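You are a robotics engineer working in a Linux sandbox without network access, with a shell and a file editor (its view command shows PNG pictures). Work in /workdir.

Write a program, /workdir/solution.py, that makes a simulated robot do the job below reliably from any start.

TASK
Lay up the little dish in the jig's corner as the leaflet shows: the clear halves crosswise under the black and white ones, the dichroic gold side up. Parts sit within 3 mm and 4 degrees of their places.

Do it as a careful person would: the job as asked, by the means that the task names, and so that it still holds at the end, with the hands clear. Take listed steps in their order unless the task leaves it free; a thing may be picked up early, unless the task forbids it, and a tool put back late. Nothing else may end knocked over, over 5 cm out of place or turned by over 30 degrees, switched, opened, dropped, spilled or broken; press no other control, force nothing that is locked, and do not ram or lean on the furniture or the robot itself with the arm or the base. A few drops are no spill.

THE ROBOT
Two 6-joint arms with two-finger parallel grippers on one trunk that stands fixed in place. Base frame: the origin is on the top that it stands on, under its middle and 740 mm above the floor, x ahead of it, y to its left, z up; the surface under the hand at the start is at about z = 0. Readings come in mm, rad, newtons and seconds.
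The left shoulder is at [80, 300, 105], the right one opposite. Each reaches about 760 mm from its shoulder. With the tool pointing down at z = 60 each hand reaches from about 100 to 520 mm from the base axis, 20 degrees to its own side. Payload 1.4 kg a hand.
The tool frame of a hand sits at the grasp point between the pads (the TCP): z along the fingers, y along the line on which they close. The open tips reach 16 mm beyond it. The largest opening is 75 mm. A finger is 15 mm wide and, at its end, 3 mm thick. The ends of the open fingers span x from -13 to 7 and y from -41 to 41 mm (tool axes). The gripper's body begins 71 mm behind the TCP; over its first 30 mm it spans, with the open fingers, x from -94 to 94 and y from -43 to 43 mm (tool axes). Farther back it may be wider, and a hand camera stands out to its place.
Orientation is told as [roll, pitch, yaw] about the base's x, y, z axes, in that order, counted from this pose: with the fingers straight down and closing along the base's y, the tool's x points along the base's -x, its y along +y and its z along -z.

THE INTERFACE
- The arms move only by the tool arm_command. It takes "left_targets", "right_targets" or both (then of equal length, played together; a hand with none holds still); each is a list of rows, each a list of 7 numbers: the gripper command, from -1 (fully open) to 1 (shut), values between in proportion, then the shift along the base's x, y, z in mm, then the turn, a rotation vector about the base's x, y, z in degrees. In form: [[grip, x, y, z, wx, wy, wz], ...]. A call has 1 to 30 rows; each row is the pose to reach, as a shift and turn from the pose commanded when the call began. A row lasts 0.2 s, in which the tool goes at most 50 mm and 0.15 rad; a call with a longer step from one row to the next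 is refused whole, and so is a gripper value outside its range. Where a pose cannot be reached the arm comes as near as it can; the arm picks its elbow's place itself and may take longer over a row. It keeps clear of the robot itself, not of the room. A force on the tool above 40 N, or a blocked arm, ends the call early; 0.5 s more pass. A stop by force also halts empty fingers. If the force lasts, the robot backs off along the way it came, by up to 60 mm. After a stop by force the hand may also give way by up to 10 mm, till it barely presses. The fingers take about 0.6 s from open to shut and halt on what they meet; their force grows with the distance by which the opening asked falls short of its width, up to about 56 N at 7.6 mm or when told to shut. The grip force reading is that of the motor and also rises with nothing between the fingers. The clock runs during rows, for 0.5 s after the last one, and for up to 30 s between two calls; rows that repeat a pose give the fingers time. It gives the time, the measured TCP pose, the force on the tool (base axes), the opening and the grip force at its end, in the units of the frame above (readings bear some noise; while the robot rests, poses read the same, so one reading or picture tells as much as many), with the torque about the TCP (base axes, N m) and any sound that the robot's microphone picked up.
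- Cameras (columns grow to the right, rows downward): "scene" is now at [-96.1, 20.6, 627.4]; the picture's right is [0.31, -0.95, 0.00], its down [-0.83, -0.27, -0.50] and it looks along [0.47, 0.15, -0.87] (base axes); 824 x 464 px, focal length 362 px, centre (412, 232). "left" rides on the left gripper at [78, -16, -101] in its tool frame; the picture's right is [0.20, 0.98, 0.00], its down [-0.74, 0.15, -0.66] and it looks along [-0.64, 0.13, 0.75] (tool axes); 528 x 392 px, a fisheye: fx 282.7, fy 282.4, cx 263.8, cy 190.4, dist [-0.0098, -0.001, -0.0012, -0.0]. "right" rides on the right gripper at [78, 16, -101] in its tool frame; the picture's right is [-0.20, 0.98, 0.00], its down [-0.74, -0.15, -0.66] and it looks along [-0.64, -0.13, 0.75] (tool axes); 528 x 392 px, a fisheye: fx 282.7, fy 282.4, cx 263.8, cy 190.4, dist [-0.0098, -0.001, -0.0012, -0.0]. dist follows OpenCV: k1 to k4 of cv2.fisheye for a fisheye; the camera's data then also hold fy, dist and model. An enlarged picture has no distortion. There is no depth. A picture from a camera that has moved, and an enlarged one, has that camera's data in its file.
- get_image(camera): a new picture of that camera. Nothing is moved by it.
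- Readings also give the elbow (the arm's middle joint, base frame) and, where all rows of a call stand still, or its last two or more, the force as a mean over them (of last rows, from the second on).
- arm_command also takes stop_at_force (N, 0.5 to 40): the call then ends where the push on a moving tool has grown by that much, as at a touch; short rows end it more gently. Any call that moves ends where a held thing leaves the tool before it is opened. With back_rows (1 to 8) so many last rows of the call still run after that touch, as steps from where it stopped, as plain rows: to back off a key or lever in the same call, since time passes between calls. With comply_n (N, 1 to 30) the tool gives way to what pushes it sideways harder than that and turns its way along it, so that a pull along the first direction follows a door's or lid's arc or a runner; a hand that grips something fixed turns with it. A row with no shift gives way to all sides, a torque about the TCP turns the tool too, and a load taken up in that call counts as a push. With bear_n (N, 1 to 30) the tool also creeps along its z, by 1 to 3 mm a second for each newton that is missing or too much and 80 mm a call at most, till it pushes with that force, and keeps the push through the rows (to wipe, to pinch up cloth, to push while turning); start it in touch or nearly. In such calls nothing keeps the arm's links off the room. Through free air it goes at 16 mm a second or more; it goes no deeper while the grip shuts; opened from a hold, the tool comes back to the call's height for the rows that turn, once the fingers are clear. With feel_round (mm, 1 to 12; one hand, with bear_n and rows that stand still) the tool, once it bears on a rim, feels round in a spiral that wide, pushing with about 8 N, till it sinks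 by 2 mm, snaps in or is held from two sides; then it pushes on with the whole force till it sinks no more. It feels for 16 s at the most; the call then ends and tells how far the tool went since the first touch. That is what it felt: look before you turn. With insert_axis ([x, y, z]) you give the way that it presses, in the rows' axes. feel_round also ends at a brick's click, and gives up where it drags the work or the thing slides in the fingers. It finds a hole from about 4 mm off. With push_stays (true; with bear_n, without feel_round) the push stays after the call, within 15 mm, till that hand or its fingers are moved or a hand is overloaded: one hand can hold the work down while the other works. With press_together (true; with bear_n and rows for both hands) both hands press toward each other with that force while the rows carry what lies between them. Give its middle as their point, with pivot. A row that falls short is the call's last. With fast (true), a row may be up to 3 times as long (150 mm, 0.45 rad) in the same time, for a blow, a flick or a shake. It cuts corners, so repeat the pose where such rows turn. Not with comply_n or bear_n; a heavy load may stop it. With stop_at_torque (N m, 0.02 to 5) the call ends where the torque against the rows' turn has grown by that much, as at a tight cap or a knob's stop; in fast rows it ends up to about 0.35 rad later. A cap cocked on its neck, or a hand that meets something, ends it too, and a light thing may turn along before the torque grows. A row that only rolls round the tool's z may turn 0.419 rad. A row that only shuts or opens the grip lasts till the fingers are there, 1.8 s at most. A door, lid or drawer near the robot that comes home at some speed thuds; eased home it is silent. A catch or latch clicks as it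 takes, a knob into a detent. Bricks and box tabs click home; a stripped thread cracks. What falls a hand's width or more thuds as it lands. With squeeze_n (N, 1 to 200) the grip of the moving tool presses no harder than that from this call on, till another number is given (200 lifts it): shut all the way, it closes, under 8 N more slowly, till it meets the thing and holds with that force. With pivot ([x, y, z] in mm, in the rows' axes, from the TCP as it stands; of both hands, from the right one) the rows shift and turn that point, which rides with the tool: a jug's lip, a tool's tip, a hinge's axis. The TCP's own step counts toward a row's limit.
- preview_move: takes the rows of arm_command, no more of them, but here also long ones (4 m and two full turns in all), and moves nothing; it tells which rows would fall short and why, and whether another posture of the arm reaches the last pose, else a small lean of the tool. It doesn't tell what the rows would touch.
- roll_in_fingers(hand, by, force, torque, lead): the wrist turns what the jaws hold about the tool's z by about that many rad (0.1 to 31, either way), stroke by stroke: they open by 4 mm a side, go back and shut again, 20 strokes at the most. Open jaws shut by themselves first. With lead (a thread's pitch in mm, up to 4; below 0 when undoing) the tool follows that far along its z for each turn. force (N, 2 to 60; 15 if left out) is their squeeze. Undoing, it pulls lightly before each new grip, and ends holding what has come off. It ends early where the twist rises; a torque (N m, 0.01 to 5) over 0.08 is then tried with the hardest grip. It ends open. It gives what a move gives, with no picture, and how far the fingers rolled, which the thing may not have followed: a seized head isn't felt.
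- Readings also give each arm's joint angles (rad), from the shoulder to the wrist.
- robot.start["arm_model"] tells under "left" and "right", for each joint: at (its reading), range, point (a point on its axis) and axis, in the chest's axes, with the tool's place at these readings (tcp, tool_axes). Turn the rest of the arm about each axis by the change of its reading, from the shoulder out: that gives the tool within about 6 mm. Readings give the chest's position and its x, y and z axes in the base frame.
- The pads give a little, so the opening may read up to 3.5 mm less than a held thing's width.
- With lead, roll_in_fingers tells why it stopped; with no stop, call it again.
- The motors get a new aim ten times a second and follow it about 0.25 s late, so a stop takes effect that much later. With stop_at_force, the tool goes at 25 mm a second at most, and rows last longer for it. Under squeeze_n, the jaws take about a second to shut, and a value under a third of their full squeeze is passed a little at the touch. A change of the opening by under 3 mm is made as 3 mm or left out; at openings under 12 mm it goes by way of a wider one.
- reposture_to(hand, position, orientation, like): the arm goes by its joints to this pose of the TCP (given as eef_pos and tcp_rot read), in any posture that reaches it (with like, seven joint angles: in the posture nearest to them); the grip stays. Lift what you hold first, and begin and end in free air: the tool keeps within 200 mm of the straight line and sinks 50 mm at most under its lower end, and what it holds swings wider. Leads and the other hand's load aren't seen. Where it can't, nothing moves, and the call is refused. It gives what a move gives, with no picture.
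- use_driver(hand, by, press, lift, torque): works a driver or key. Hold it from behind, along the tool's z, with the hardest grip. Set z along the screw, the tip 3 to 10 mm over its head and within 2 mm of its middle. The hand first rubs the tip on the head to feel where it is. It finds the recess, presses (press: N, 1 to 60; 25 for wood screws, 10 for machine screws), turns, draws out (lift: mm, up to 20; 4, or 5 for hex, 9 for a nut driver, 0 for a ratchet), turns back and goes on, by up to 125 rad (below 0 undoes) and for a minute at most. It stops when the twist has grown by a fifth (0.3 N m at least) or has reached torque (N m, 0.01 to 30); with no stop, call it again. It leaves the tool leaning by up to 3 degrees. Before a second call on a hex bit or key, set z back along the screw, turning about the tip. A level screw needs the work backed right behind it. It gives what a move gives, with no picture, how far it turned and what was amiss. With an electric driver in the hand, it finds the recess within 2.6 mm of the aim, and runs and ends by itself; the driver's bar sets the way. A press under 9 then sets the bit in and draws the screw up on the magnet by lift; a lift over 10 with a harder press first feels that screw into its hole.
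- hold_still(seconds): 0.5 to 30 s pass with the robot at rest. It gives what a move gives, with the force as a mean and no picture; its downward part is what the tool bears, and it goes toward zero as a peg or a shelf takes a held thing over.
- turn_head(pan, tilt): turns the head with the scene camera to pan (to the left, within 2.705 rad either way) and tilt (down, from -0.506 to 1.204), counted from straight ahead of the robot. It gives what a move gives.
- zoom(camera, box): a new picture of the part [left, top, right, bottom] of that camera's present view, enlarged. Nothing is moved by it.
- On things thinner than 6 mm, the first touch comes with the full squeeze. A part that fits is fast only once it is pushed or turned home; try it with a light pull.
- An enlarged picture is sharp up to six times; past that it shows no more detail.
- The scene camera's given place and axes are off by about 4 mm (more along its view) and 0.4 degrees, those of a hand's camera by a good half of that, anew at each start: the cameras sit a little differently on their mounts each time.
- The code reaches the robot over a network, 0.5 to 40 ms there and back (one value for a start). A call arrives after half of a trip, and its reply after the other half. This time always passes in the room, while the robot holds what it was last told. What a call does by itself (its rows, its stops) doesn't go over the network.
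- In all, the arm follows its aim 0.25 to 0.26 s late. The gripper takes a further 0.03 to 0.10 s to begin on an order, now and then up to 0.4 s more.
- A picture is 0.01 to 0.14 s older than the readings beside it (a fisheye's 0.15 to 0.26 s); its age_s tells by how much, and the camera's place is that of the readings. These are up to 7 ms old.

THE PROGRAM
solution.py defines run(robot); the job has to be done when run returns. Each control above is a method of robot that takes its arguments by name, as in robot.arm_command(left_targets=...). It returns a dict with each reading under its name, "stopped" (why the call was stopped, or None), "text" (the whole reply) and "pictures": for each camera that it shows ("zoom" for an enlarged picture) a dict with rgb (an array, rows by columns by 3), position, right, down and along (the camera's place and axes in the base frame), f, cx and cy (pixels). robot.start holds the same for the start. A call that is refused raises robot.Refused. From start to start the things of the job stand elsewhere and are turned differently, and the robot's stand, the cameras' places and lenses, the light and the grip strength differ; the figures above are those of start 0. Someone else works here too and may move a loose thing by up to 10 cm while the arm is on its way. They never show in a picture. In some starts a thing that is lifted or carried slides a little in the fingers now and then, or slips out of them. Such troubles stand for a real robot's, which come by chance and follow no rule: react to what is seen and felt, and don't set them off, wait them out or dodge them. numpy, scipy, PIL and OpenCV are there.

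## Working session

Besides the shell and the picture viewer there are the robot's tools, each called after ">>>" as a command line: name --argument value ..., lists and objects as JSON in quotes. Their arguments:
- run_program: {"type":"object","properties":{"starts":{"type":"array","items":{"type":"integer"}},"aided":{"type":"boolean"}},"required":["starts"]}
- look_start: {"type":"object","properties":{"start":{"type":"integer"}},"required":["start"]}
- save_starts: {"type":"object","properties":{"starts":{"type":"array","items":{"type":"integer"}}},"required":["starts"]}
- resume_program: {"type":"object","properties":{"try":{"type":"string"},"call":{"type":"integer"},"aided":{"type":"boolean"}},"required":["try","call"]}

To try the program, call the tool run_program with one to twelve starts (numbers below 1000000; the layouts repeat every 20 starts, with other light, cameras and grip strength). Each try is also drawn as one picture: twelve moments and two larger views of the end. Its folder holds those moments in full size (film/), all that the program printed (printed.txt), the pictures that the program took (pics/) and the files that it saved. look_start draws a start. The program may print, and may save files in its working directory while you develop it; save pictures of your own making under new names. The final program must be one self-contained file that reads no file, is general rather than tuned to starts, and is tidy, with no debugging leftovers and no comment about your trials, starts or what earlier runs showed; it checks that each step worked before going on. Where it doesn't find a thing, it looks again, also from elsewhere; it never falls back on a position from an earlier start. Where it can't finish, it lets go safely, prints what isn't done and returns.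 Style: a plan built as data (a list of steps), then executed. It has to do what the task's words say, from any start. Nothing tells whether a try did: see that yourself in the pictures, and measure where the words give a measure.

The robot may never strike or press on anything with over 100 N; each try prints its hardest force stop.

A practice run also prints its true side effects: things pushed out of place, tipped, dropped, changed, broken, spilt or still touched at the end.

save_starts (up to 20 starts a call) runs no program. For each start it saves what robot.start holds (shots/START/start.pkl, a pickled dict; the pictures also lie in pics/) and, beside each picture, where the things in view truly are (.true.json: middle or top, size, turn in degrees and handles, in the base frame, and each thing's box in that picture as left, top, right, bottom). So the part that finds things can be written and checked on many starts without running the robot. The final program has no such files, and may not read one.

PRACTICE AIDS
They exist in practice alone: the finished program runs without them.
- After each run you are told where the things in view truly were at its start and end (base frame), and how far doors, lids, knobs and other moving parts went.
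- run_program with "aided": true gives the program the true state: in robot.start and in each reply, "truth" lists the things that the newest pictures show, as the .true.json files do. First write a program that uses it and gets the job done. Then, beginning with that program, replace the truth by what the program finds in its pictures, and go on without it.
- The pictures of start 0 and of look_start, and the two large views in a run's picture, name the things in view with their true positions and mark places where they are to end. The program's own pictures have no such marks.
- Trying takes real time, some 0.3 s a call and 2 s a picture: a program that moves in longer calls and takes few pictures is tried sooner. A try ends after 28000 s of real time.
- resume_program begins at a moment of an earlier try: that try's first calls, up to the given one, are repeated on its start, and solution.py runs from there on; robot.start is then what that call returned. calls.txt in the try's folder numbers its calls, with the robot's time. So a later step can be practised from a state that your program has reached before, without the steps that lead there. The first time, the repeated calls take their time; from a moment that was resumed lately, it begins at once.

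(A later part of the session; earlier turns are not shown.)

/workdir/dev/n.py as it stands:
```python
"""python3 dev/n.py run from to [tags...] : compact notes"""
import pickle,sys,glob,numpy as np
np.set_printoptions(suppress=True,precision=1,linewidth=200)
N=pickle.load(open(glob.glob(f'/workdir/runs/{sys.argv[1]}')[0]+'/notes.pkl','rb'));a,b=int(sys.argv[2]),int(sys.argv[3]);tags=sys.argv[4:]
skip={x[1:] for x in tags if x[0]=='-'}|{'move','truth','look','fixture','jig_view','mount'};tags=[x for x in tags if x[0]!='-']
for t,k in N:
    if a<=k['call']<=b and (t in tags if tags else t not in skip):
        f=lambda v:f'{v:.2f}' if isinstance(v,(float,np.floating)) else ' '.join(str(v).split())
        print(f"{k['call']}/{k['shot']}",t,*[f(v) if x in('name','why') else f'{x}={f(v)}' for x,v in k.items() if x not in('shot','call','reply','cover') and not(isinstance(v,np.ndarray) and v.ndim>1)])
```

>>> run_program --starts '[541,542,545,546,547,550,553,554,555,559,574]' --aided true

```text
start 541: the program ran to its end; ended at 1056 s after 640 calls; force stops 0; side effects: none; picture: runs/040_start541/film.png
truly, at the start (base frame, mm): clear glass half middle [318.0, 377.0, 21.0], turned -84.0 degrees; clear glass half middle [327.0, 287.0, 21.0], turned -84.0 degrees; black glass half middle [337.0, 198.0, 21.0], turned -84.0 degrees; white glass half middle [281.0, -171.0, 21.0], turned -66.0 degrees; broad dichroic bar middle [342.0, -234.0, 21.0], turned -66.0 degrees; slim dichroic bar middle [287.0, -259.0, 21.0], turned -66.0 degrees; dichroic oblong middle [371.0, -298.0, 21.0], turned -66.0 degrees; little dichroic square middle [316.0, -322.0, 21.0], turned -66.0 degrees; turquoise frit pebble middle [394.0, -349.0, 23.0],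 turned -66.0 degrees; turquoise frit pebble middle [339.0, -373.0, 23.0], turned -66.0 degrees; ribbed sheet rest middle [327.0, 287.0, 10.0], turned -84.0 degrees; ribbed offcut rest middle [322.0, -263.0, 10.0], turned -66.0 degrees; sealed aqua frit jar middle [630.0, -370.0, 48.0], turned -102.0 degrees; sealed ivory frit jar middle [660.0, -470.0, 48.0], turned -82.0 degrees; lay-up leaflet middle [607.0, 8.0, 133.0], turned -106.0 degrees
truly, at the end (base frame, mm): clear glass half middle [318.0, 377.0, 21.0], turned -84.0 degrees; clear glass half middle [327.0, 287.0, 21.0], turned -84.0 degrees; black glass half middle [337.0, 198.0, 21.0], turned -84.0 degrees; white glass half middle [281.0, -171.0, 21.0], turned -66.0 degrees; broad dichroic bar middle [342.0, -234.0, 21.0], turned -66.0 degrees; slim dichroic bar middle [287.0, -259.0, 21.0], turned -66.0 degrees; dichroic oblong middle [371.0, -298.0, 21.0], turned -66.0 degrees; little dichroic square middle [316.0, -322.0, 21.0], turned -66.0 degrees; turquoise frit pebble middle [394.0, -349.0, 23.0], turned -66.0 degrees; turquoise frit pebble middle [339.0, -373.0, 23.0], turned -66.0 degrees; ribbed offcut rest middle [322.0, -263.0, 10.0], turned -66.0 degrees; ribbed sheet rest middle [327.0, 287.0, 10.0], turned -84.0 degrees; sealed aqua frit jar middle [630.0, -370.0, 48.0], turned -102.0 degrees; sealed ivory frit jar middle [660.0, -470.0, 48.0], turned -82.0 degrees
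Starting over with this step: the clear half isn't where it was.
Starting over with this step: the clear half isn't where it was.
Starting over with this step: the clear half isn't where it was.
Starting over with this step: the clear half isn't where it was.
Starting over with this step: the clear half isn't where it was.
Starting over with this step: the clear half isn't where it was.
Starting over with this step: the clear half isn't where it was.
Starting over with this step: the clear half isn't where it was.
Starting over with this step: the clear half isn't where it was.
Stopping: the clear half isn't where it was.
Not in place: clear half, clear half, black half, white half, broad bar, slim bar, oblong, square, pebble, pebble.

start 542: the program ran to its end; ended at 1540 s after 795 calls; force stops 0; side effects: none; picture: runs/040_start542/film.png
truly, at the start (base frame, mm): clear glass half middle [275.0, 374.0, 21.0], turned -62.0 degrees; clear glass half middle [318.0, 295.0, 21.0], turned -62.0 degrees; black glass half middle [360.0, 215.0, 21.0], turned -62.0 degrees; white glass half middle [225.0, -157.0, 21.0], turned -84.0 degrees; broad dichroic bar middle [263.0, -235.0, 21.0], turned -84.0 degrees; slim dichroic bar middle [204.0, -242.0, 21.0], turned -84.0 degrees; dichroic oblong middle [271.0, -305.0, 21.0], turned -84.0 degrees; little dichroic square middle [211.0, -311.0, 21.0], turned -84.0 degrees; turquoise frit pebble middle [277.0, -360.0, 23.0], turned -84.0 degrees; turquoise frit pebble middle [217.0, -367.0, 23.0], turned -84.0 degrees; ribbed sheet rest middle [318.0, 295.0, 10.0], turned -62.0 degrees; ribbed offcut rest middle [235.0, -256.0, 10.0], turned -84.0 degrees; sealed aqua frit jar middle [630.0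, -420.0, 48.0], turned -102.0 degrees; lay-up leaflet middle [561.0, 3.0, 133.0], turned -90.0 degrees; sealed ivory frit jar middle [660.0, -520.0, 48.0], turned -82.0 degrees
truly, at the end (base frame, mm): clear glass half middle [315.0, 0.0, 14.0], turned 180.0 degrees; clear glass half middle [365.0, 0.0, 14.0], turned 180.0 degrees; black glass half middle [340.0, 25.0, 17.0], turned -90.0 degrees; white glass half middle [340.0, -25.0, 17.0], turned -90.0 degrees; broad dichroic bar middle [376.0, 26.0, 20.0], turned 90.0 degrees; slim dichroic bar middle [302.0, 25.0, 20.0], turned 90.0 degrees; dichroic oblong middle [349.0, 25.0, 20.0], turned -91.0 degrees; little dichroic square middle [320.0, 25.0, 20.0], turned -180.0 degrees; turquoise frit pebble middle [366.0, -25.0, 22.0], turned -21.0 degrees; turquoise frit pebble middle [315.0, -24.0, 22.0], turned -114.0 degrees; ribbed sheet rest middle [318.0, 295.0, 10.0], turned -62.0 degrees; ribbed offcut rest middle [235.0, -256.0, 10.0], turned -84.0 degrees; sealed aqua frit jar middle [630.0, -420.0, 48.0], turned -102.0 degrees; sealed ivory frit jar middle [660.0, -520.0, 48.0], turned -82.0 degrees
Starting over with this step: the clear half slipped out of the fingers.
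Starting over with this step: the clear half slipped out of the fingers.
Starting over with this step: the black half slipped out of the fingers.
Starting over with this step: there is no way to take the black half.
Starting over with this step: the white half slipped out of the fingers.
The dish is laid up.

start 545: the program ran to its end; ended at 1526 s after 619 calls; force stops 0; side effects: none; picture: runs/040_start545/film.png
truly, at the start (base frame, mm): clear glass half middle [371.0, 321.0, 21.0], turned -88.0 degrees; clear glass half middle [374.0, 231.0, 21.0], turned -88.0 degrees; black glass half middle [376.0, 141.0, 21.0], turned -88.0 degrees; white glass half middle [285.0, -200.0, 21.0], turned -115.0 degrees; broad dichroic bar middle [278.0, -287.0, 21.0], turned -115.0 degrees; slim dichroic bar middle [224.0, -261.0, 21.0], turned -115.0 degrees; dichroic oblong middle [249.0, -350.0, 21.0], turned -115.0 degrees; little dichroic square middle [194.0, -325.0, 21.0], turned -115.0 degrees; turquoise frit pebble middle [225.0, -401.0, 23.0], turned -115.0 degrees; ribbed sheet rest middle [374.0, 231.0, 10.0], turned -88.0 degrees; ribbed offcut rest middle [243.0, -290.0, 10.0], turned -115.0 degrees; sealed aqua frit jar middle [630.0, -420.0, 48.0], turned -102.0 degrees; lay-up leaflet middle [610.0, 84.0, 133.0], turned -85.0 degrees; sealed ivory frit jar middle [660.0, -520.0, 48.0], turned -82.0 degrees
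truly, at the end (base frame, mm): clear glass half middle [315.0, 0.0, 14.0], turned 180.0 degrees; clear glass half middle [365.0, 0.0, 14.0], turned -180.0 degrees; black glass half middle [340.0, 25.0, 17.0], turned -90.0 degrees; white glass half middle [297.0, -121.0, 2.0], turned -94.0 degrees; broad dichroic bar middle [278.0, -287.0, 21.0], turned -115.0 degrees; slim dichroic bar middle [224.0, -261.0, 21.0], turned -115.0 degrees; dichroic oblong middle [249.0, -350.0, 21.0], turned -115.0 degrees; little dichroic square middle [194.0, -325.0, 21.0], turned -115.0 degrees; turquoise frit pebble middle [225.0, -401.0, 23.0], turned -115.0 degrees; turquoise frit pebble middle [171.0, -376.0, 23.0], turned -115.0 degrees; ribbed offcut rest middle [243.0, -290.0, 10.0], turned -115.0 degrees; ribbed sheet rest middle [374.0, 231.0, 10.0], turned -88.0 degrees; sealed aqua frit jar middle [630.0, -420.0, 48.0], turned -102.0 degrees; sealed ivory frit jar middle [660.0, -520.0, 48.0], turned -82.0 degrees; lay-up leaflet middle [610.0, 84.0, 133.0], turned -85.0 degrees
Starting over with this step: the clear half slipped out of the fingers.
Starting over with this step: the black half slipped out of the fingers.
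Starting over with this step: the white half slipped out of the fingers.
Not in place: white half, broad bar, slim bar, oblong, square, pebble, pebble.

start 546: the program ran to its end; ended at 1235 s after 778 calls; force stops 0; side effects: none; picture: runs/040_start546/film.png
truly, at the start (base frame, mm): clear glass half middle [237.0, 393.0, 21.0], turned -86.0 degrees; clear glass half middle [243.0, 303.0, 21.0], turned -86.0 degrees; black glass half middle [249.0, 213.0, 21.0], turned -86.0 degrees; white glass half middle [290.0, -153.0, 21.0], turned -71.0 degrees; broad dichroic bar middle [345.0, -221.0, 21.0], turned -71.0 degrees; slim dichroic bar middle [289.0, -241.0, 21.0], turned -71.0 degrees; dichroic oblong middle [368.0, -287.0, 21.0], turned -71.0 degrees; little dichroic square middle [312.0, -307.0, 21.0], turned -71.0 degrees; turquoise frit pebble middle [387.0, -340.0, 23.0], turned -71.0 degrees; turquoise frit pebble middle [330.0, -359.0, 23.0], turned -71.0 degrees; ribbed offcut rest middle [323.0, -248.0, 10.0], turned -71.0 degrees; lay-up leaflet middle [525.0, 164.0, 133.0], turned -86.0 degrees; ribbed sheet rest middle [243.0, 303.0, 10.0], turned -86.0 degrees; sealed aqua frit jar middle [580.0, -370.0, 48.0], turned -102.0 degrees; sealed ivory frit jar middle [610.0, -470.0, 48.0], turned -82.0 degrees
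truly, at the end (base frame, mm): clear glass half middle [265.0, 50.0, 14.0], turned 180.0 degrees; clear glass half middle [315.0, 50.0, 14.0], turned 180.0 degrees; black glass half middle [290.0, 75.0, 17.0], turned -90.0 degrees; white glass half middle [290.0, 25.0, 17.0], turned -90.0 degrees; broad dichroic bar middle [326.0, 76.0, 20.0], turned 90.0 degrees; slim dichroic bar middle [252.0, 77.0, 20.0], turned 90.0 degrees; dichroic oblong middle [299.0, 76.0, 20.0], turned -90.0 degrees; little dichroic square middle [272.0, 74.0, 20.0], turned -180.0 degrees; turquoise frit pebble middle [316.0, 26.0, 22.0], turned -13.0 degrees; turquoise frit pebble middle [266.0, 26.0, 22.0], turned -134.0 degrees; ribbed sheet rest middle [252.0, 307.0, 10.0], turned -82.0 degrees; ribbed offcut rest middle [323.0, -248.0, 10.0], turned -71.0 degrees; sealed aqua frit jar middle [580.0, -370.0, 48.0], turned -102.0 degrees; lay-up leaflet middle [525.0, 164.0, 133.0], turned -86.0 degrees; sealed ivory frit jar middle [610.0, -470.0, 48.0], turned -82.0 degrees
Starting over with this step: the clear half slipped out of the fingers.
Starting over with this step: the clear half slipped out of the fingers.
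Starting over with this step: the black half slipped out of the fingers.
Starting over with this step: something is under the fingers.
Starting over with this step: the white half slipped out of the fingers.
The dish is laid up.

start 547: the program ran to its end; ended at 680 s after 471 calls; force stops 0; side effects: none; picture: runs/040_start547/film.png
truly, at the start (base frame, mm): clear glass half middle [227.0, 8.0, 21.0], turned -118.0 degrees; clear glass half middle [186.0, -72.0, 21.0], turned -118.0 degrees; black glass half middle [144.0, -151.0, 21.0], turned -118.0 degrees; white glass half middle [324.0, -437.0, 21.0], turned -109.0 degrees; broad dichroic bar middle [326.0, -525.0, 21.0], turned -109.0 degrees; slim dichroic bar middle [269.0, -505.0, 21.0], turned -109.0 degrees; dichroic oblong middle [303.0, -591.0, 21.0], turned -109.0 degrees; little dichroic square middle [246.0, -571.0, 21.0], turned -109.0 degrees; turquoise frit pebble middle [285.0, -644.0, 23.0], turned -109.0 degrees; turquoise frit pebble middle [228.0, -624.0, 23.0], turned -109.0 degrees; ribbed offcut rest middle [291.0, -532.0, 10.0], turned -109.0 degrees; ribbed sheet rest middle [186.0, -72.0, 10.0], turned -118.0 degrees
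truly, at the end (base frame, mm): clear glass half middle [315.0, -200.0, 14.0], turned 0.0 degrees; clear glass half middle [365.0, -200.0, 14.0], turned 0.0 degrees; black glass half middle [340.0, -175.0, 17.0], turned 90.0 degrees; white glass half middle [340.0, -225.0, 17.0], turned -90.0 degrees; broad dichroic bar middle [376.0, -175.0, 20.0], turned -90.0 degrees; slim dichroic bar middle [302.0, -176.0, 20.0], turned 90.0 degrees; dichroic oblong middle [350.0, -176.0, 20.0], turned -90.0 degrees; little dichroic square middle [324.0, -175.0, 20.0], turned -90.0 degrees; turquoise frit pebble middle [315.0, -224.0, 22.0], turned -106.0 degrees; turquoise frit pebble middle [366.0, -226.0, 22.0], turned -19.0 degrees; ribbed offcut rest middle [292.0, -532.0, 10.0], turned -109.0 degrees; ribbed sheet rest middle [186.0, -72.0, 10.0], turned -118.0 degrees; lay-up leaflet middle [594.0, -148.0, 133.0], turned -100.0 degrees
Starting over with this step: the clear half slipped out of the fingers.
Starting over with this step: the black half slipped out of the fingers.
Starting over with this step: the white half slipped out of the fingers.
The dish is laid up.

start 550: the program ran to its end; ended at 1284 s after 947 calls; force stops 0; side effects: none; picture: runs/040_start550/film.png
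truly, at the start (base frame, mm): clear glass half middle [380.0, 537.0, 21.0], turned -93.0 degrees; clear glass half middle [375.0, 447.0, 21.0], turned -93.0 degrees; black glass half middle [371.0, 357.0, 21.0], turned -93.0 degrees; white glass half middle [230.0, 1.0, 21.0], turned -115.0 degrees; broad dichroic bar middle [223.0, -86.0, 21.0], turned -115.0 degrees; slim dichroic bar middle [169.0, -61.0, 21.0], turned -115.0 degrees; dichroic oblong middle [194.0, -150.0, 21.0], turned -115.0 degrees; little dichroic square middle [139.0, -125.0, 21.0], turned -115.0 degrees; turquoise frit pebble middle [170.0, -201.0, 23.0], turned -115.0 degrees; turquoise frit pebble middle [116.0, -176.0, 23.0], turned -115.0 degrees; ribbed sheet rest middle [375.0, 447.0, 10.0], turned -93.0 degrees; lay-up leaflet middle [587.0, 210.0, 133.0], turned -87.0 degrees; sealed aqua frit jar middle [630.0, -220.0, 48.0], turned -102.0 degrees; sealed ivory frit jar middle [660.0, -320.0, 48.0], turned -82.0 degrees; ribbed offcut rest middle [188.0, -90.0, 10.0], turned -115.0 degrees
truly, at the end (base frame, mm): clear glass half middle [380.0, 537.0, 21.0], turned -93.0 degrees; clear glass half middle [351.0, 324.0, 19.0], turned -4.0 degrees; black glass half middle [371.0, 357.0, 21.0], turned -94.0 degrees; white glass half middle [230.0, 1.0, 21.0], turned -115.0 degrees; broad dichroic bar middle [223.0, -86.0, 21.0], turned -115.0 degrees; slim dichroic bar middle [169.0, -61.0, 21.0], turned -115.0 degrees; dichroic oblong middle [194.0, -150.0, 21.0], turned -115.0 degrees; little dichroic square middle [139.0, -125.0, 21.0], turned -115.0 degrees; turquoise frit pebble middle [170.0, -201.0, 23.0], turned -115.0 degrees; turquoise frit pebble middle [116.0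, -176.0, 23.0], turned -115.0 degrees; ribbed sheet rest middle [375.0, 447.0, 10.0], turned -93.0 degrees; ribbed offcut rest middle [188.0, -90.0, 10.0], turned -115.0 degrees; lay-up leaflet middle [587.0, 210.0, 133.0], turned -87.0 degrees; sealed aqua frit jar middle [630.0, -220.0, 48.0], turned -102.0 degrees; sealed ivory frit jar middle [660.0, -320.0, 48.0], turned -82.0 degrees
Starting over with this step: the clear half slipped out of the fingers.
Starting over with this step: the fingers missed the clear half.
Starting over with this step: the fingers missed the clear half.
Starting over with this step: the clear half slipped out of the fingers.
Starting over with this step: the fingers missed the clear half.
Starting over with this step: the clear half slipped out of the fingers.
Starting over with this step: the fingers missed the clear half.
Starting over with this step: the clear half slipped out of the fingers.
Starting over with this step: the clear half isn't where it was.
Stopping: the clear half slipped out of the fingers.
Not in place: clear half, clear half, black half, white half, broad bar, slim bar, oblong, square, pebble, pebble.

start 553: the program ran to its end; ended at 823 s after 391 calls; force stops 0; side effects: none; picture: runs/040_start553/film.png
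truly, at the start (base frame, mm): clear glass half middle [223.0, 87.0, 21.0], turned -103.0 degrees; clear glass half middle [202.0, 0.0, 21.0], turned -103.0 degrees; black glass half middle [181.0, -88.0, 21.0], turned -103.0 degrees; white glass half middle [303.0, -376.0, 21.0], turned -80.0 degrees; broad dichroic bar middle [347.0, -452.0, 21.0], turned -80.0 degrees; slim dichroic bar middle [288.0, -462.0, 21.0], turned -80.0 degrees; dichroic oblong middle [359.0, -521.0, 21.0], turned -80.0 degrees; little dichroic square middle [300.0, -531.0, 21.0], turned -80.0 degrees; turquoise frit pebble middle [369.0, -576.0, 23.0], turned -80.0 degrees; turquoise frit pebble middle [310.0, -586.0, 23.0], turned -80.0 degrees; ribbed offcut rest middle [320.0, -475.0, 10.0], turned -80.0 degrees; ribbed sheet rest middle [202.0, 0.0, 10.0], turned -103.0 degrees; sealed aqua frit jar middle [630.0, -620.0, 48.0], turned -102.0 degrees
truly, at the end (base frame, mm): clear glass half middle [315.0, -200.0, 14.0], turned 0.0 degrees; clear glass half middle [365.0, -200.0, 14.0], turned 180.0 degrees; black glass half middle [340.0, -175.0, 17.0], turned 90.0 degrees; white glass half middle [341.0, -277.0, 14.0], turned -87.0 degrees; broad dichroic bar middle [347.0, -452.0, 21.0], turned -80.0 degrees; slim dichroic bar middle [288.0, -462.0, 21.0], turned -80.0 degrees; little dichroic square middle [300.0, -531.0, 21.0], turned -80.0 degrees; turquoise frit pebble middle [369.0, -576.0, 23.0], turned -80.0 degrees; turquoise frit pebble middle [310.0, -586.0, 23.0], turned -80.0 degrees; ribbed offcut rest middle [320.0, -475.0, 10.0], turned -80.0 degrees; lay-up leaflet middle [573.0, -312.0, 133.0], turned -100.0 degrees; ribbed sheet rest middle [202.0,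 0.0, 10.0], turned -103.0 degrees
Starting over with this step: the clear half slipped out of the fingers.
Starting over with this step: the clear half slipped out of the fingers.
Starting over with this step: the black half slipped out of the fingers.
Starting over with this step: the white half slipped out of the fingers.
Starting over with this step: there is no way to take the white half.
Starting over with this step: there is no way to take the white half.
Starting over with this step: there is no way to take the white half.
Starting over with this step: there is no way to take the white half.
Starting over with this step: there is no way to take the white half.
Starting over with this step: there is no way to take the white half.
Starting over with this step: there is no way to take the white half.
Starting over with this step: there is no way to take the white half.
Starting over with this step: there is no way to take the white half.
Stopping: there is no way to take the white half.
Not in place: white half, broad bar, slim bar, oblong, square, pebble, pebble.

start 554: the program ran to its end; ended at 871 s after 565 calls; force stops 0; side effects: none; picture: runs/040_start554/film.png
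truly, at the start (base frame, mm): clear glass half middle [312.0, 382.0, 21.0], turned -117.0 degrees; clear glass half middle [271.0, 302.0, 21.0], turned -117.0 degrees; black glass half middle [230.0, 222.0, 21.0], turned -117.0 degrees; white glass half middle [195.0, -191.0, 21.0], turned -62.0 degrees; broad dichroic bar middle [260.0, -249.0, 21.0], turned -62.0 degrees; slim dichroic bar middle [207.0, -278.0, 21.0], turned -62.0 degrees; dichroic oblong middle [292.0, -311.0, 21.0], turned -62.0 degrees; little dichroic square middle [239.0, -339.0, 21.0], turned -62.0 degrees; turquoise frit pebble middle [319.0, -361.0, 23.0], turned -62.0 degrees; turquoise frit pebble middle [266.0, -389.0, 23.0], turned -62.0 degrees; ribbed sheet rest middle [271.0, 302.0, 10.0], turned -117.0 degrees; ribbed offcut rest middle [242.0, -279.0, 10.0], turned -62.0 degrees; lay-up leaflet middle [521.0, 130.0, 133.0], turned -87.0 degrees; sealed aqua frit jar middle [580.0, -370.0, 48.0], turned -102.0 degrees; sealed ivory frit jar middle [610.0, -470.0, 48.0], turned -82.0 degrees
truly, at the end (base frame, mm): clear glass half middle [265.0, 50.0, 14.0], turned 180.0 degrees; clear glass half middle [315.0, 50.0, 14.0], turned -180.0 degrees; black glass half middle [290.0, 75.0, 17.0], turned -90.0 degrees; white glass half middle [290.0, 25.0, 17.0], turned 90.0 degrees; broad dichroic bar middle [326.0, 77.0, 20.0], turned 90.0 degrees; slim dichroic bar middle [251.0, 75.0, 20.0], turned 90.0 degrees; dichroic oblong middle [299.0, 77.0, 20.0], turned 90.0 degrees; little dichroic square middle [272.0, 75.0, 20.0], turned -90.0 degrees; turquoise frit pebble middle [315.0, 25.0, 22.0], turned 73.0 degrees; turquoise frit pebble middle [264.0, 25.0, 22.0], turned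 -122.0 degrees; ribbed sheet rest middle [271.0, 302.0, 10.0], turned -117.0 degrees; ribbed offcut rest middle [241.0, -279.0, 10.0], turned -62.0 degrees; sealed aqua frit jar middle [580.0, -370.0, 48.0], turned -102.0 degrees; lay-up leaflet middle [521.0, 130.0, 133.0], turned -87.0 degrees; sealed ivory frit jar middle [610.0, -470.0, 48.0], turned -82.0 degrees
Starting over with this step: the clear half slipped out of the fingers.
Starting over with this step: the black half slipped out of the fingers.
Starting over with this step: the white half slipped out of the fingers.
Starting over with this step: the white half slipped out of the fingers.
Starting over with this step: the pebble slipped out of the fingers.
The dish is laid up.

start 555: the program ran to its end; ended at 1564 s after 660 calls; force stops 0; side effects: none; picture: runs/040_start555/film.png
truly, at the start (base frame, mm): clear glass half middle [299.0, 339.0, 21.0], turned -117.0 degrees; clear glass half middle [258.0, 259.0, 21.0], turned -117.0 degrees; black glass half middle [218.0, 179.0, 21.0], turned -117.0 degrees; white glass half middle [234.0, -157.0, 21.0], turned -99.0 degrees; broad dichroic bar middle [250.0, -243.0, 21.0], turned -99.0 degrees; slim dichroic bar middle [191.0, -234.0, 21.0], turned -99.0 degrees; dichroic oblong middle [239.0, -312.0, 21.0], turned -99.0 degrees; little dichroic square middle [180.0, -303.0, 21.0], turned -99.0 degrees; turquoise frit pebble middle [231.0, -368.0, 23.0], turned -99.0 degrees; ribbed sheet rest middle [258.0, 259.0, 10.0], turned -117.0 degrees; ribbed offcut rest middle [218.0, -256.0, 10.0], turned -99.0 degrees; sealed aqua frit jar middle [630.0, -420.0, 48.0], turned -102.0 degrees; lay-up leaflet middle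 [545.0, -4.0, 133.0], turned -85.0 degrees; sealed ivory frit jar middle [660.0, -520.0, 48.0], turned -82.0 degrees
truly, at the end (base frame, mm): clear glass half middle [315.0, -1.0, 14.0], turned 180.0 degrees; clear glass half middle [365.0, 0.0, 14.0], turned -180.0 degrees; black glass half middle [340.0, 25.0, 17.0], turned -90.0 degrees; white glass half middle [259.0, -118.0, 10.0], turned -98.0 degrees; broad dichroic bar middle [250.0, -243.0, 21.0], turned -99.0 degrees; slim dichroic bar middle [191.0, -234.0, 21.0], turned -99.0 degrees; dichroic oblong middle [240.0, -312.0, 21.0], turned -99.0 degrees; little dichroic square middle [180.0, -303.0, 21.0], turned -99.0 degrees; turquoise frit pebble middle [231.0, -368.0, 23.0], turned -99.0 degrees; turquoise frit pebble middle [172.0, -358.0, 23.0], turned -99.0 degrees; ribbed sheet rest middle [258.0, 259.0, 10.0], turned -117.0 degrees; ribbed offcut rest middle [218.0, -256.0, 10.0], turned -99.0 degrees; sealed aqua frit jar middle [630.0, -420.0, 48.0], turned -102.0 degrees; sealed ivory frit jar middle [660.0, -520.0, 48.0], turned -82.0 degrees
Starting over with this step: the clear half slipped out of the fingers.
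Starting over with this step: the clear half slipped out of the fingers.
Starting over with this step: the black half slipped out of the fingers.
Starting over with this step: the white half slipped out of the fingers.
Not in place: white half, broad bar, slim bar, oblong, square, pebble, pebble.

start 559: the program ran to its end; ended at 620 s after 419 calls; force stops 0; side effects: none; picture: runs/040_start559/film.png
truly, at the start (base frame, mm): clear glass half middle [309.0, 497.0, 21.0], turned -108.0 degrees; clear glass half middle [281.0, 411.0, 21.0], turned -108.0 degrees; black glass half middle [252.0, 326.0, 21.0], turned -108.0 degrees; white glass half middle [176.0, -10.0, 21.0], turned -78.0 degrees; broad dichroic bar middle [222.0, -84.0, 21.0], turned -78.0 degrees; slim dichroic bar middle [164.0, -97.0, 21.0], turned -78.0 degrees; dichroic oblong middle [237.0, -153.0, 21.0], turned -78.0 degrees; little dichroic square middle [178.0, -165.0, 21.0], turned -78.0 degrees; turquoise frit pebble middle [249.0, -208.0, 23.0], turned -78.0 degrees; turquoise frit pebble middle [190.0, -220.0, 23.0], turned -78.0 degrees; ribbed sheet rest middle [281.0, 411.0, 10.0], turned -108.0 degrees; sealed aqua frit jar middle [630.0, -270.0, 48.0], turned -102.0 degrees; lay-up leaflet middle [558.0, 99.0, 133.0], turned -86.0 degrees; sealed ivory frit jar middle [660.0, -370.0, 48.0], turned -82.0 degrees; ribbed offcut rest middle [197.0, -108.0, 10.0], turned -78.0 degrees
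truly, at the end (base frame, mm): clear glass half middle [315.0, 150.0, 14.0], turned 180.0 degrees; clear glass half middle [365.0, 148.0, 14.0], turned 180.0 degrees; black glass half middle [340.0, 175.0, 17.0], turned -90.0 degrees; white glass half middle [331.0, 115.0, 17.0], turned -90.0 degrees; broad dichroic bar middle [222.0, -84.0, 21.0], turned -78.0 degrees; slim dichroic bar middle [164.0, -97.0, 21.0], turned -78.0 degrees; dichroic oblong middle [237.0, -153.0, 21.0], turned -78.0 degrees; little dichroic square middle [178.0, -165.0, 21.0], turned -78.0 degrees; turquoise frit pebble middle [249.0, -208.0, 23.0], turned -78.0 degrees; turquoise frit pebble middle [190.0, -220.0, 23.0], turned -78.0 degrees; ribbed sheet rest middle [281.0, 411.0, 10.0], turned -108.0 degrees; lay-up leaflet middle [558.0, 99.0, 133.0], turned -86.0 degrees; ribbed offcut rest middle [197.0, -108.0, 10.0], turned -78.0 degrees
Starting over with this step: the clear half slipped out of the fingers.
Starting over with this step: the black half slipped out of the fingers.
Starting over with this step: the white half slipped out of the fingers.
Starting over with this step: the white half slipped out of the fingers.
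Starting over with this step: out of reach.
Starting over with this step: out of reach.
Starting over with this step: out of reach.
Starting over with this step: out of reach.
Starting over with this step: out of reach.
Starting over with this step: out of reach.
Starting over with this step: out of reach.
Starting over with this step: out of reach.
Starting over with this step: out of reach.
Stopping: out of reach.
Not in place: white half, broad bar, slim bar, oblong, square, pebble, pebble.

start 574: the program ran to its end; ended at 824 s after 601 calls; force stops 0; side effects: none; picture: runs/040_start574/film.png
truly, at the start (base frame, mm): clear glass half middle [312.0, 382.0, 21.0], turned -117.0 degrees; clear glass half middle [271.0, 302.0, 21.0], turned -117.0 degrees; black glass half middle [230.0, 222.0, 21.0], turned -117.0 degrees; white glass half middle [195.0, -191.0, 21.0], turned -62.0 degrees; broad dichroic bar middle [260.0, -249.0, 21.0], turned -62.0 degrees; slim dichroic bar middle [207.0, -278.0, 21.0], turned -62.0 degrees; dichroic oblong middle [292.0, -311.0, 21.0], turned -62.0 degrees; little dichroic square middle [239.0, -339.0, 21.0], turned -62.0 degrees; turquoise frit pebble middle [319.0, -361.0, 23.0], turned -62.0 degrees; turquoise frit pebble middle [266.0, -389.0, 23.0], turned -62.0 degrees; ribbed sheet rest middle [271.0, 302.0, 10.0], turned -117.0 degrees; ribbed offcut rest middle [242.0, -279.0, 10.0], turned -62.0 degrees; lay-up leaflet middle [521.0, 130.0, 133.0], turned -87.0 degrees; sealed aqua frit jar middle [580.0, -370.0, 48.0], turned -102.0 degrees; sealed ivory frit jar middle [610.0, -470.0, 48.0], turned -82.0 degrees
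truly, at the end (base frame, mm): clear glass half middle [265.0, 50.0, 14.0], turned -180.0 degrees; black glass half middle [290.0, 75.0, 17.0], turned -90.0 degrees; white glass half middle [290.0, 25.0, 17.0], turned -90.0 degrees; broad dichroic bar middle [327.0, 76.0, 20.0], turned -90.0 degrees; slim dichroic bar middle [252.0, 75.0, 20.0], turned 90.0 degrees; dichroic oblong middle [299.0, 76.0, 20.0], turned 90.0 degrees; little dichroic square middle [273.0, 75.0, 20.0], turned -90.0 degrees; turquoise frit pebble middle [316.0, 25.0, 22.0], turned -2.0 degrees; turquoise frit pebble middle [265.0, 25.0, 22.0], turned -63.0 degrees; ribbed sheet rest middle [271.0, 302.0, 10.0], turned -117.0 degrees; ribbed offcut rest middle [241.0, -279.0, 10.0], turned -62.0 degrees; sealed aqua frit jar middle [580.0, -370.0, 48.0], turned -102.0 degrees; lay-up leaflet middle [521.0, 130.0, 133.0], turned -87.0 degrees; sealed ivory frit jar middle [610.0, -470.0, 48.0], turned -82.0 degrees
Starting over with this step: the clear half slipped out of the fingers.
Starting over with this step: the clear half slipped out of the fingers.
Starting over with this step: the black half slipped out of the fingers.
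Starting over with this step: the white half slipped out of the fingers.
Starting over with this step: the broad bar slipped out of the fingers.
The dish is laid up.
```

```bash
cd /workdir && ls src && wc -l src/* && python3 dev/n.py 040_start541 0 80 | cut -c1-260
```

```text
00_head.py
10_geometry.py
20_fixtures.py
25_survey.py
30_kinematics.py
40_arm.py
50_pieces.py
55_bench.py
60_work.py
70_job.py
    15 src/00_head.py
   233 src/10_geometry.py
   127 src/20_fixtures.py
   107 src/25_survey.py
    68 src/30_kinematics.py
   245 src/40_arm.py
   311 src/50_pieces.py
   266 src/55_bench.py
   430 src/60_work.py
   196 src/70_job.py
  1998 total
8/6 hidden side=left share=[0. 0. 0.]
8/6 hidden side=right share=[0. 0. 0.]
13/11 hidden side=left share=[0. 0. 0.]
13/11 hidden side=right share=[0. 0. 0.]
14/12 hidden side=left share=[ 3.6 73.2 0.2]
14/12 hidden side=right share=[0. 0. 0.]
15/13 search white half over=0 radius=85 pro=0.49 contra=0.51 at=[267.9 353.8 19. ] yaw=-84.20 tilt=0.00
15/13 search white half over=0 radius=85 pro=0.46 contra=0.54 at=[277.3 262. 19. ] yaw=-84.27 tilt=0.00
15/13 search white half over=0 radius=85 pro=0.32 contra=0.59 at=[291.8 367. 19. ] yaw=5.89 tilt=0.05
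15/13 search broad bar over=0 radius=85 pro=0.00 contra=1.00 at=[341.5 400.5 19. ] yaw=-12.84 tilt=0.00
15/13 search broad bar over=0 radius=85 pro=0.00 contra=1.00 at=[332. 404.8 19. ] yaw=6.68 tilt=0.00
15/13 search broad bar over=0 radius=85 pro=0.00 contra=1.00 at=[355.3 400.6 19. ] yaw=-85.82 tilt=0.00
15/13 search slim bar over=0 radius=85 pro=0.00 contra=1.00 at=[340.5 409. 19. ] yaw=8.47 tilt=0.00
15/13 search slim bar over=0 radius=85 pro=0.00 contra=1.00 at=[359.2 402.8 19. ] yaw=-89.03 tilt=0.00
15/13 search slim bar over=0 radius=85 pro=0.00 contra=1.00 at=[354. 421.7 -0. ] yaw=8.30 tilt=0.00
15/13 search oblong over=0 radius=85 pro=0.12 contra=0.07 at=[338.4 403. 19. ] yaw=20.19 tilt=0.00
15/13 search oblong over=0 radius=85 pro=0.00 contra=1.00 at=[328.4 399.9 19. ] yaw=7.00 tilt=0.00
15/13 search square over=0 radius=85 pro=0.08 contra=0.02 at=[337.3 406.6 19. ] yaw=28.37 tilt=0.00
15/13 search square over=0 radius=85 pro=0.00 contra=1.00 at=[354.9 397.9 19. ] yaw=-5.73 tilt=0.00
15/13 search clear half over=0 radius=85 pro=0.74 contra=0.01 at=[318.9 279.6 19. ] yaw=6.13 tilt=0.06
15/13 search clear half over=0 radius=85 pro=0.68 contra=0.00 at=[309.4 369. 19. ] yaw=5.66 tilt=0.06
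15/13 search clear half over=0 radius=85 pro=0.36 contra=0.26 at=[314.9 318.2 19. ] yaw=5.97 tilt=0.01
15/13 search clear half over=0 radius=85 pro=0.68 contra=0.00 at=[309.4 369. 19. ] yaw=5.66 tilt=0.06
15/13 search clear half over=0 radius=85 pro=0.32 contra=0.27 at=[315. 318.2 21. ] yaw=6.00 tilt=4.94
15/13 search clear half over=0 radius=85 pro=0.29 contra=0.27 at=[303.1 393.4 19. ] yaw=-84.03 tilt=0.00
15/13 hidden side=left share=[0. 0. 0.]
15/13 hidden side=right share=[ 1.1 87.6 0. ]
16/14 search white half over=0 radius=85 pro=0.22 contra=0.36 at=[ 382.2 -418.5 -0. ] yaw=24.02 tilt=0.00
16/14 search white half over=0 radius=85 pro=0.30 contra=0.61 at=[ 428.5 -319.1 -0. ] yaw=-65.90 tilt=0.00
16/14 search broad bar over=0 radius=85 pro=1.00 contra=0.00 at=[ 332. -241.8 19. ] yaw=-65.95 tilt=0.03
16/14 search broad bar over=0 radius=85 pro=0.54 contra=0.46 at=[ 337.8 -255.2 19. ] yaw=-66.26 tilt=0.01
16/14 search broad bar over=0 radius=85 pro=0.39 contra=0.61 at=[ 353.4 -301.1 19. ] yaw=-65.99 tilt=0.00
16/14 search slim bar over=0 radius=85 pro=1.00 contra=0.00 at=[ 277. -266.5 19. ] yaw=-65.96 tilt=0.01
16/14 search slim bar over=0 radius=85 pro=0.55 contra=0.45 at=[ 283.9 -282.1 19. ] yaw=-66.29 tilt=0.00
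16/14 search slim bar over=0 radius=85 pro=0.00 contra=1.00 at=[ 328.6 -400.8 19. ] yaw=16.94 tilt=0.00
16/14 search oblong over=0 radius=85 pro=1.00 contra=0.00 at=[ 360.4 -306.1 19. ] yaw=-66.31 tilt=0.01
16/14 search oblong over=0 radius=85 pro=0.00 contra=1.00 at=[ 344.6 -419.7 0. ] yaw=-44.57 tilt=0.00
16/14 search oblong over=0 radius=85 pro=0.00 contra=1.00 at=[ 333.7 -408.4 16.1] yaw=-28.94 tilt=42.99
16/14 search square over=0 radius=85 pro=1.00 contra=0.00 at=[ 305.6 -330.6 19. ] yaw=23.94 tilt=0.00
16/14 search square over=0 radius=85 pro=0.05 contra=0.09 at=[ 336.7 -254.8 22. ] yaw=27.00 tilt=0.00
16/14 search square over=0 radius=85 pro=0.00 contra=0.00 at=[ 365.2 -309.8 22. ] yaw=24.00 tilt=0.00
16/14 search pebble over=0 radius=85 pro=1.00 contra=0.00 at=[ 384.2 -358. 19. ] yaw=0.00 tilt=0.00
16/14 search pebble over=0 radius=85 pro=0.80 contra=0.00 at=[ 329.1 -382.3 19. ] yaw=-0.00 tilt=0.00
16/14 search pebble over=0 radius=85 pro=0.00 contra=1.00 at=[ 356.3 -399.4 19. ] yaw=-0.00 tilt=0.00
16/14 search pebble over=0 radius=85 pro=0.80 contra=0.00 at=[ 329.1 -382.3 19. ] yaw=-0.00 tilt=0.00
16/14 search pebble over=0 radius=85 pro=0.00 contra=1.00 at=[ 372.2 -359.4 28. ] yaw=-0.00 tilt=0.00
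16/14 search pebble over=0 radius=85 pro=0.00 contra=1.00 at=[ 356.3 -399.4 19. ] yaw=-0.00 tilt=0.00
16/14 hidden side=left share=[ 0. 52.7 0. ]
16/14 hidden side=right share=[0. 0. 0.]
17/15 search black half over=0 radius=85 pro=1.00 contra=0.00 at=[328.2 189.9 19. ] yaw=5.96 tilt=0.02
17/15 search white half over=0 radius=85 pro=0.46 contra=0.54 at=[275.5 261. 22. ] yaw=-84.22 tilt=0.00
17/15 search white half over=0 radius=85 pro=0.46 contra=0.54 at=[302.8 238.7 22. ] yaw=5.89 tilt=0.01
17/15 search white half over=0 radius=85 pro=0.31 contra=0.69 at=[347.3 268.5 22. ] yaw=-84.02 tilt=0.00
17/15 search clear half over=0 radius=85 pro=0.30 contra=0.20 at=[323.8 134.9 18.4] yaw=5.85 tilt=1.98
17/15 search clear half over=0 radius=85 pro=0.04 contra=0.23 at=[288.6 142.4 16.7] yaw=0.29 tilt=35.02
17/15 hidden side=left share=[0. 0. 0.]
17/15 hidden side=right share=[ 0. 32.3 0. ]
18/16 search white half over=0 radius=85 pro=0.99 contra=0.01 at=[ 270.8 -179.6 19. ] yaw=24.08 tilt=0.08
18/16 search clear half over=0 radius=85 pro=0.05 contra=0.10 at=[ 260. -172.9 22. ] yaw=28.59 tilt=0.00
18/16 search clear half over=0 radius=85 pro=0.00 contra=0.37 at=[ 382.2 -195.8 0. ] yaw=-66.00 tilt=0.00
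21/17 search clear half over=0 radius=85 pro=0.53 contra=0.22 at=[309.3 368.8 19. ] yaw=4.29 tilt=0.01
21/17 search clear half over=0 radius=85 pro=0.22 contra=0.18 at=[317. 392.9 19. ] yaw=12.64 tilt=0.00
21/17 search clear half over=0 radius=85 pro=0.20 contra=0.46 at=[280.2 386.4 19. ] yaw=3.33 tilt=0.01
29/19 search clear half over=0 radius=85 pro=0.39 contra=0.23 at=[364.7 242.9 22. ] yaw=-86.08 tilt=0.01
29/19 search clear half over=0 radius=85 pro=0.31 contra=0.15 at=[307.8 209.7 22. ] yaw=-61.88 tilt=0.00
29/19 search clear half over=0 radius=85 pro=0.39 contra=0.39 at=[294.3 224.9 22. ] yaw=-84.81 tilt=0.01
33/20 search clear half over=0 radius=85 pro=0.05 contra=0.10 at=[ 280.4 -217.3 22. ] yaw=23.37 tilt=0.00
33/20 search clear half over=0 radius=85 pro=0.10 contra=0.25 at=[ 310.8 -285.8 21. ] yaw=21.75 tilt=4.12
33/20 search clear half over=0 radius=85 pro=0.00 contra=0.05 at=[ 206.1 -231.3 6.6] yaw=-68.84 tilt=15.91
33/20 search clear half over=0 radius=10 pro=0.68 contra=0.00 at=[309.4 369.1 19. ] yaw=5.74 tilt=0.06
33/20 stock pieces=[('clear half', array([[ 1. , -0.1, 0. , 318.9], [ 0.1, 1. , -0. , 279.6], [ -0. , 0. , 1. , 19. ], [ 0. , 0. , 0. , 1. ]])), ('clear half', array([[ 1. , -0.1, 0. , 309.4], [ 0.1, 1. , -0. , 369.1], [ -0. , 0. , 1. , 19. ], [ 0. , 0. , 0. ,
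33/20 hidden side=left share=[0. 0. 0.]
33/20 hidden side=right share=[0. 0. 0.]
35/21 state errors=[]
35/21 grasp clear half side=left shift=0 angle=0 gap=8.00 lean=0 risk=0 foot=-1.60 at=[318.9 279.6 19. ] to=[347.3 35.9 12. ]
39/22 confirm clear half pro=0.37 contra=0.38 d=[-0.2 -1.1 -0. -0.1 -0. 1. ]
39/22 search clear half over=0 radius=12 pro=0.34 contra=0.42 at=[315. 278.1 19. ] yaw=7.16 tilt=0.01
39/22 TROUBLE the clear half isn't where it was
45/26 hidden side=left share=[ 0. 72. 0.]
45/26 hidden side=right share=[0. 0. 0.]
46/27 search clear half over=0 radius=85 pro=0.74 contra=0.02 at=[318.9 279.2 19. ] yaw=5.89 tilt=0.05
46/27 search clear half over=0 radius=85 pro=0.29 contra=0.26 at=[305. 353.2 22. ] yaw=-84.11 tilt=0.00
46/27 search clear half over=0 radius=85 pro=0.28 contra=0.35 at=[313.5 332.9 18.2] yaw=5.92 tilt=15.88
46/27 hidden side=left share=[ 0. 66.4 0. ]
46/27 hidden side=right share=[0. 0. 0.]
47/28 search clear half over=0 radius=125 pro=0.74 contra=0.02 at=[319.1 279.3 19. ] yaw=6.00 tilt=0.05
47/28 search clear half over=0 radius=125 pro=0.28 contra=0.16 at=[328.5 136.7 14.8] yaw=5.81 tilt=7.70
47/28 search clear half over=0 radius=125 pro=0.05 contra=0.47 at=[307.7 144.9 13. ] yaw=1.00 tilt=28.54
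47/28 hidden side=left share=[22.8 36.1 20. ]
48/28 hidden side=right share=[0. 0. 0.]
49/29 search clear half over=0 radius=125 pro=0.32 contra=0.04 at=[299.5 277.7 19. ] yaw=5.84 tilt=0.03
49/29 search clear half over=0 radius=125 pro=0.35 contra=0.21 at=[296.3 252.5 20.4] yaw=-84.68 tilt=1.93
49/29 search clear half over=0 radius=125 pro=0.20 contra=0.33 at=[306.4 253.5 20.5] yaw=-84.11 tilt=1.98
49/29 hidden side=left share=[42. 89.2 11. ]
49/29 hidden side=right share=[0. 0. 0.]
50/30 search clear half over=0 radius=125 pro=0.29 contra=0.27 at=[305. 353.2 22. ] yaw=-84.10 tilt=0.01
50/30 search clear half over=0 radius=125 pro=0.29 contra=0.34 at=[314.7 333.1 18.3] yaw=5.90 tilt=15.88
50/30 search clear half over=0 radius=125 pro=0.06 contra=0.40 at=[280.8 445.2 -0. ] yaw=6.20 tilt=0.00
50/30 hidden side=left share=[ 0. 85.3 0. ]
51/30 hidden side=right share=[0. 0. 0.]
55/32 search clear half over=0 radius=105 pro=0.17 contra=0.11 at=[298.3 349.3 22. ] yaw=49.26 tilt=0.00
55/32 search clear half over=0 radius=105 pro=0.35 contra=0.55 at=[434.3 269.3 0. ] yaw=-90.10 tilt=0.02
55/32 search clear half over=0 radius=105 pro=0.09 contra=0.11 at=[365.1 200.4 22. ] yaw=-1.12 tilt=0.00
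55/32 hidden side=left share=[70.4 82.5 65.9]
56/32 hidden side=right share=[0. 0. 0.]
57/33 search clear half over=0 radius=125 pro=0.17 contra=0.26 at=[291.6 446.7 -0. ] yaw=6.20 tilt=0.00
57/33 hidden side=left share=[ 0. 14.1 0. ]
58/33 hidden side=right share=[0. 0. 0.]
59/34 search clear half over=0 radius=125 pro=0.05 contra=0.16 at=[274.7 144.4 12.8] yaw=-1.73 tilt=25.68
59/34 hidden side=left share=[ 35.4 100. 0. ]
60/34 hidden side=right share=[0. 0. 0.]
61/35 hidden side=left share=[0. 1. 0.]
62/35 hidden side=right share=[0. 0. 0.]
63/36 hidden side=left share=[ 0. 20.6 0. ]
63/36 hidden side=right share=[0. 0. 0.]
64/37 hidden side=left share=[ 98.7 100. 54. ]
65/37 hidden side=right share=[0. 0. 0.]
66/38 hidden side=left share=[74.7 75.5 73.5]
66/38 hidden side=right share=[0. 0. 0.]
67/39 hidden side=left share=[ 94.9 100. 9.2]
67/39 hidden side=right share=[0. 0. 0.]
68/40 search clear half over=0 radius=125 pro=0.34 contra=0.64 at=[588.6 692.4 0. ] yaw=-0.03 tilt=0.00
68/40 hidden side=left share=[0. 0. 0.]
69/40 hidden side=right share=[ 0. 13.4 0. ]
70/41 hidden side=left share=[0. 0. 0.]
70/41 hidden side=right share=[0. 0.9 0. ]
71/42 hidden side=left share=[0. 0. 0.]
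71/42 hidden side=right share=[ 0. 19.5 0. ]
72/43 hidden side=left share=[0. 0. 0.]
72/43 hidden side=right share=[ 0. 65.3 0. ]
73/44 hidden side=left share=[0. 0. 0.]
73/44 hidden side=right share=[22.7 35.8 20.1]
75/45 hidden side=left share=[0. 0. 0.]
75/45 hidden side=right share=[ 0. 84.3 0. ]
77/46 hidden side=left share=[0. 0. 0.]
77/46 hidden side=right share=[40.8 88.8 10.4]
79/47 hidden side=left share=[0. 0. 0.]
79/47 hidden side=right share=[70. 82.1 65.3]
80/48 hidden side=left share=[0. 0. 0.]
80/48 hidden side=right share=[ 35. 100. 0.]
```

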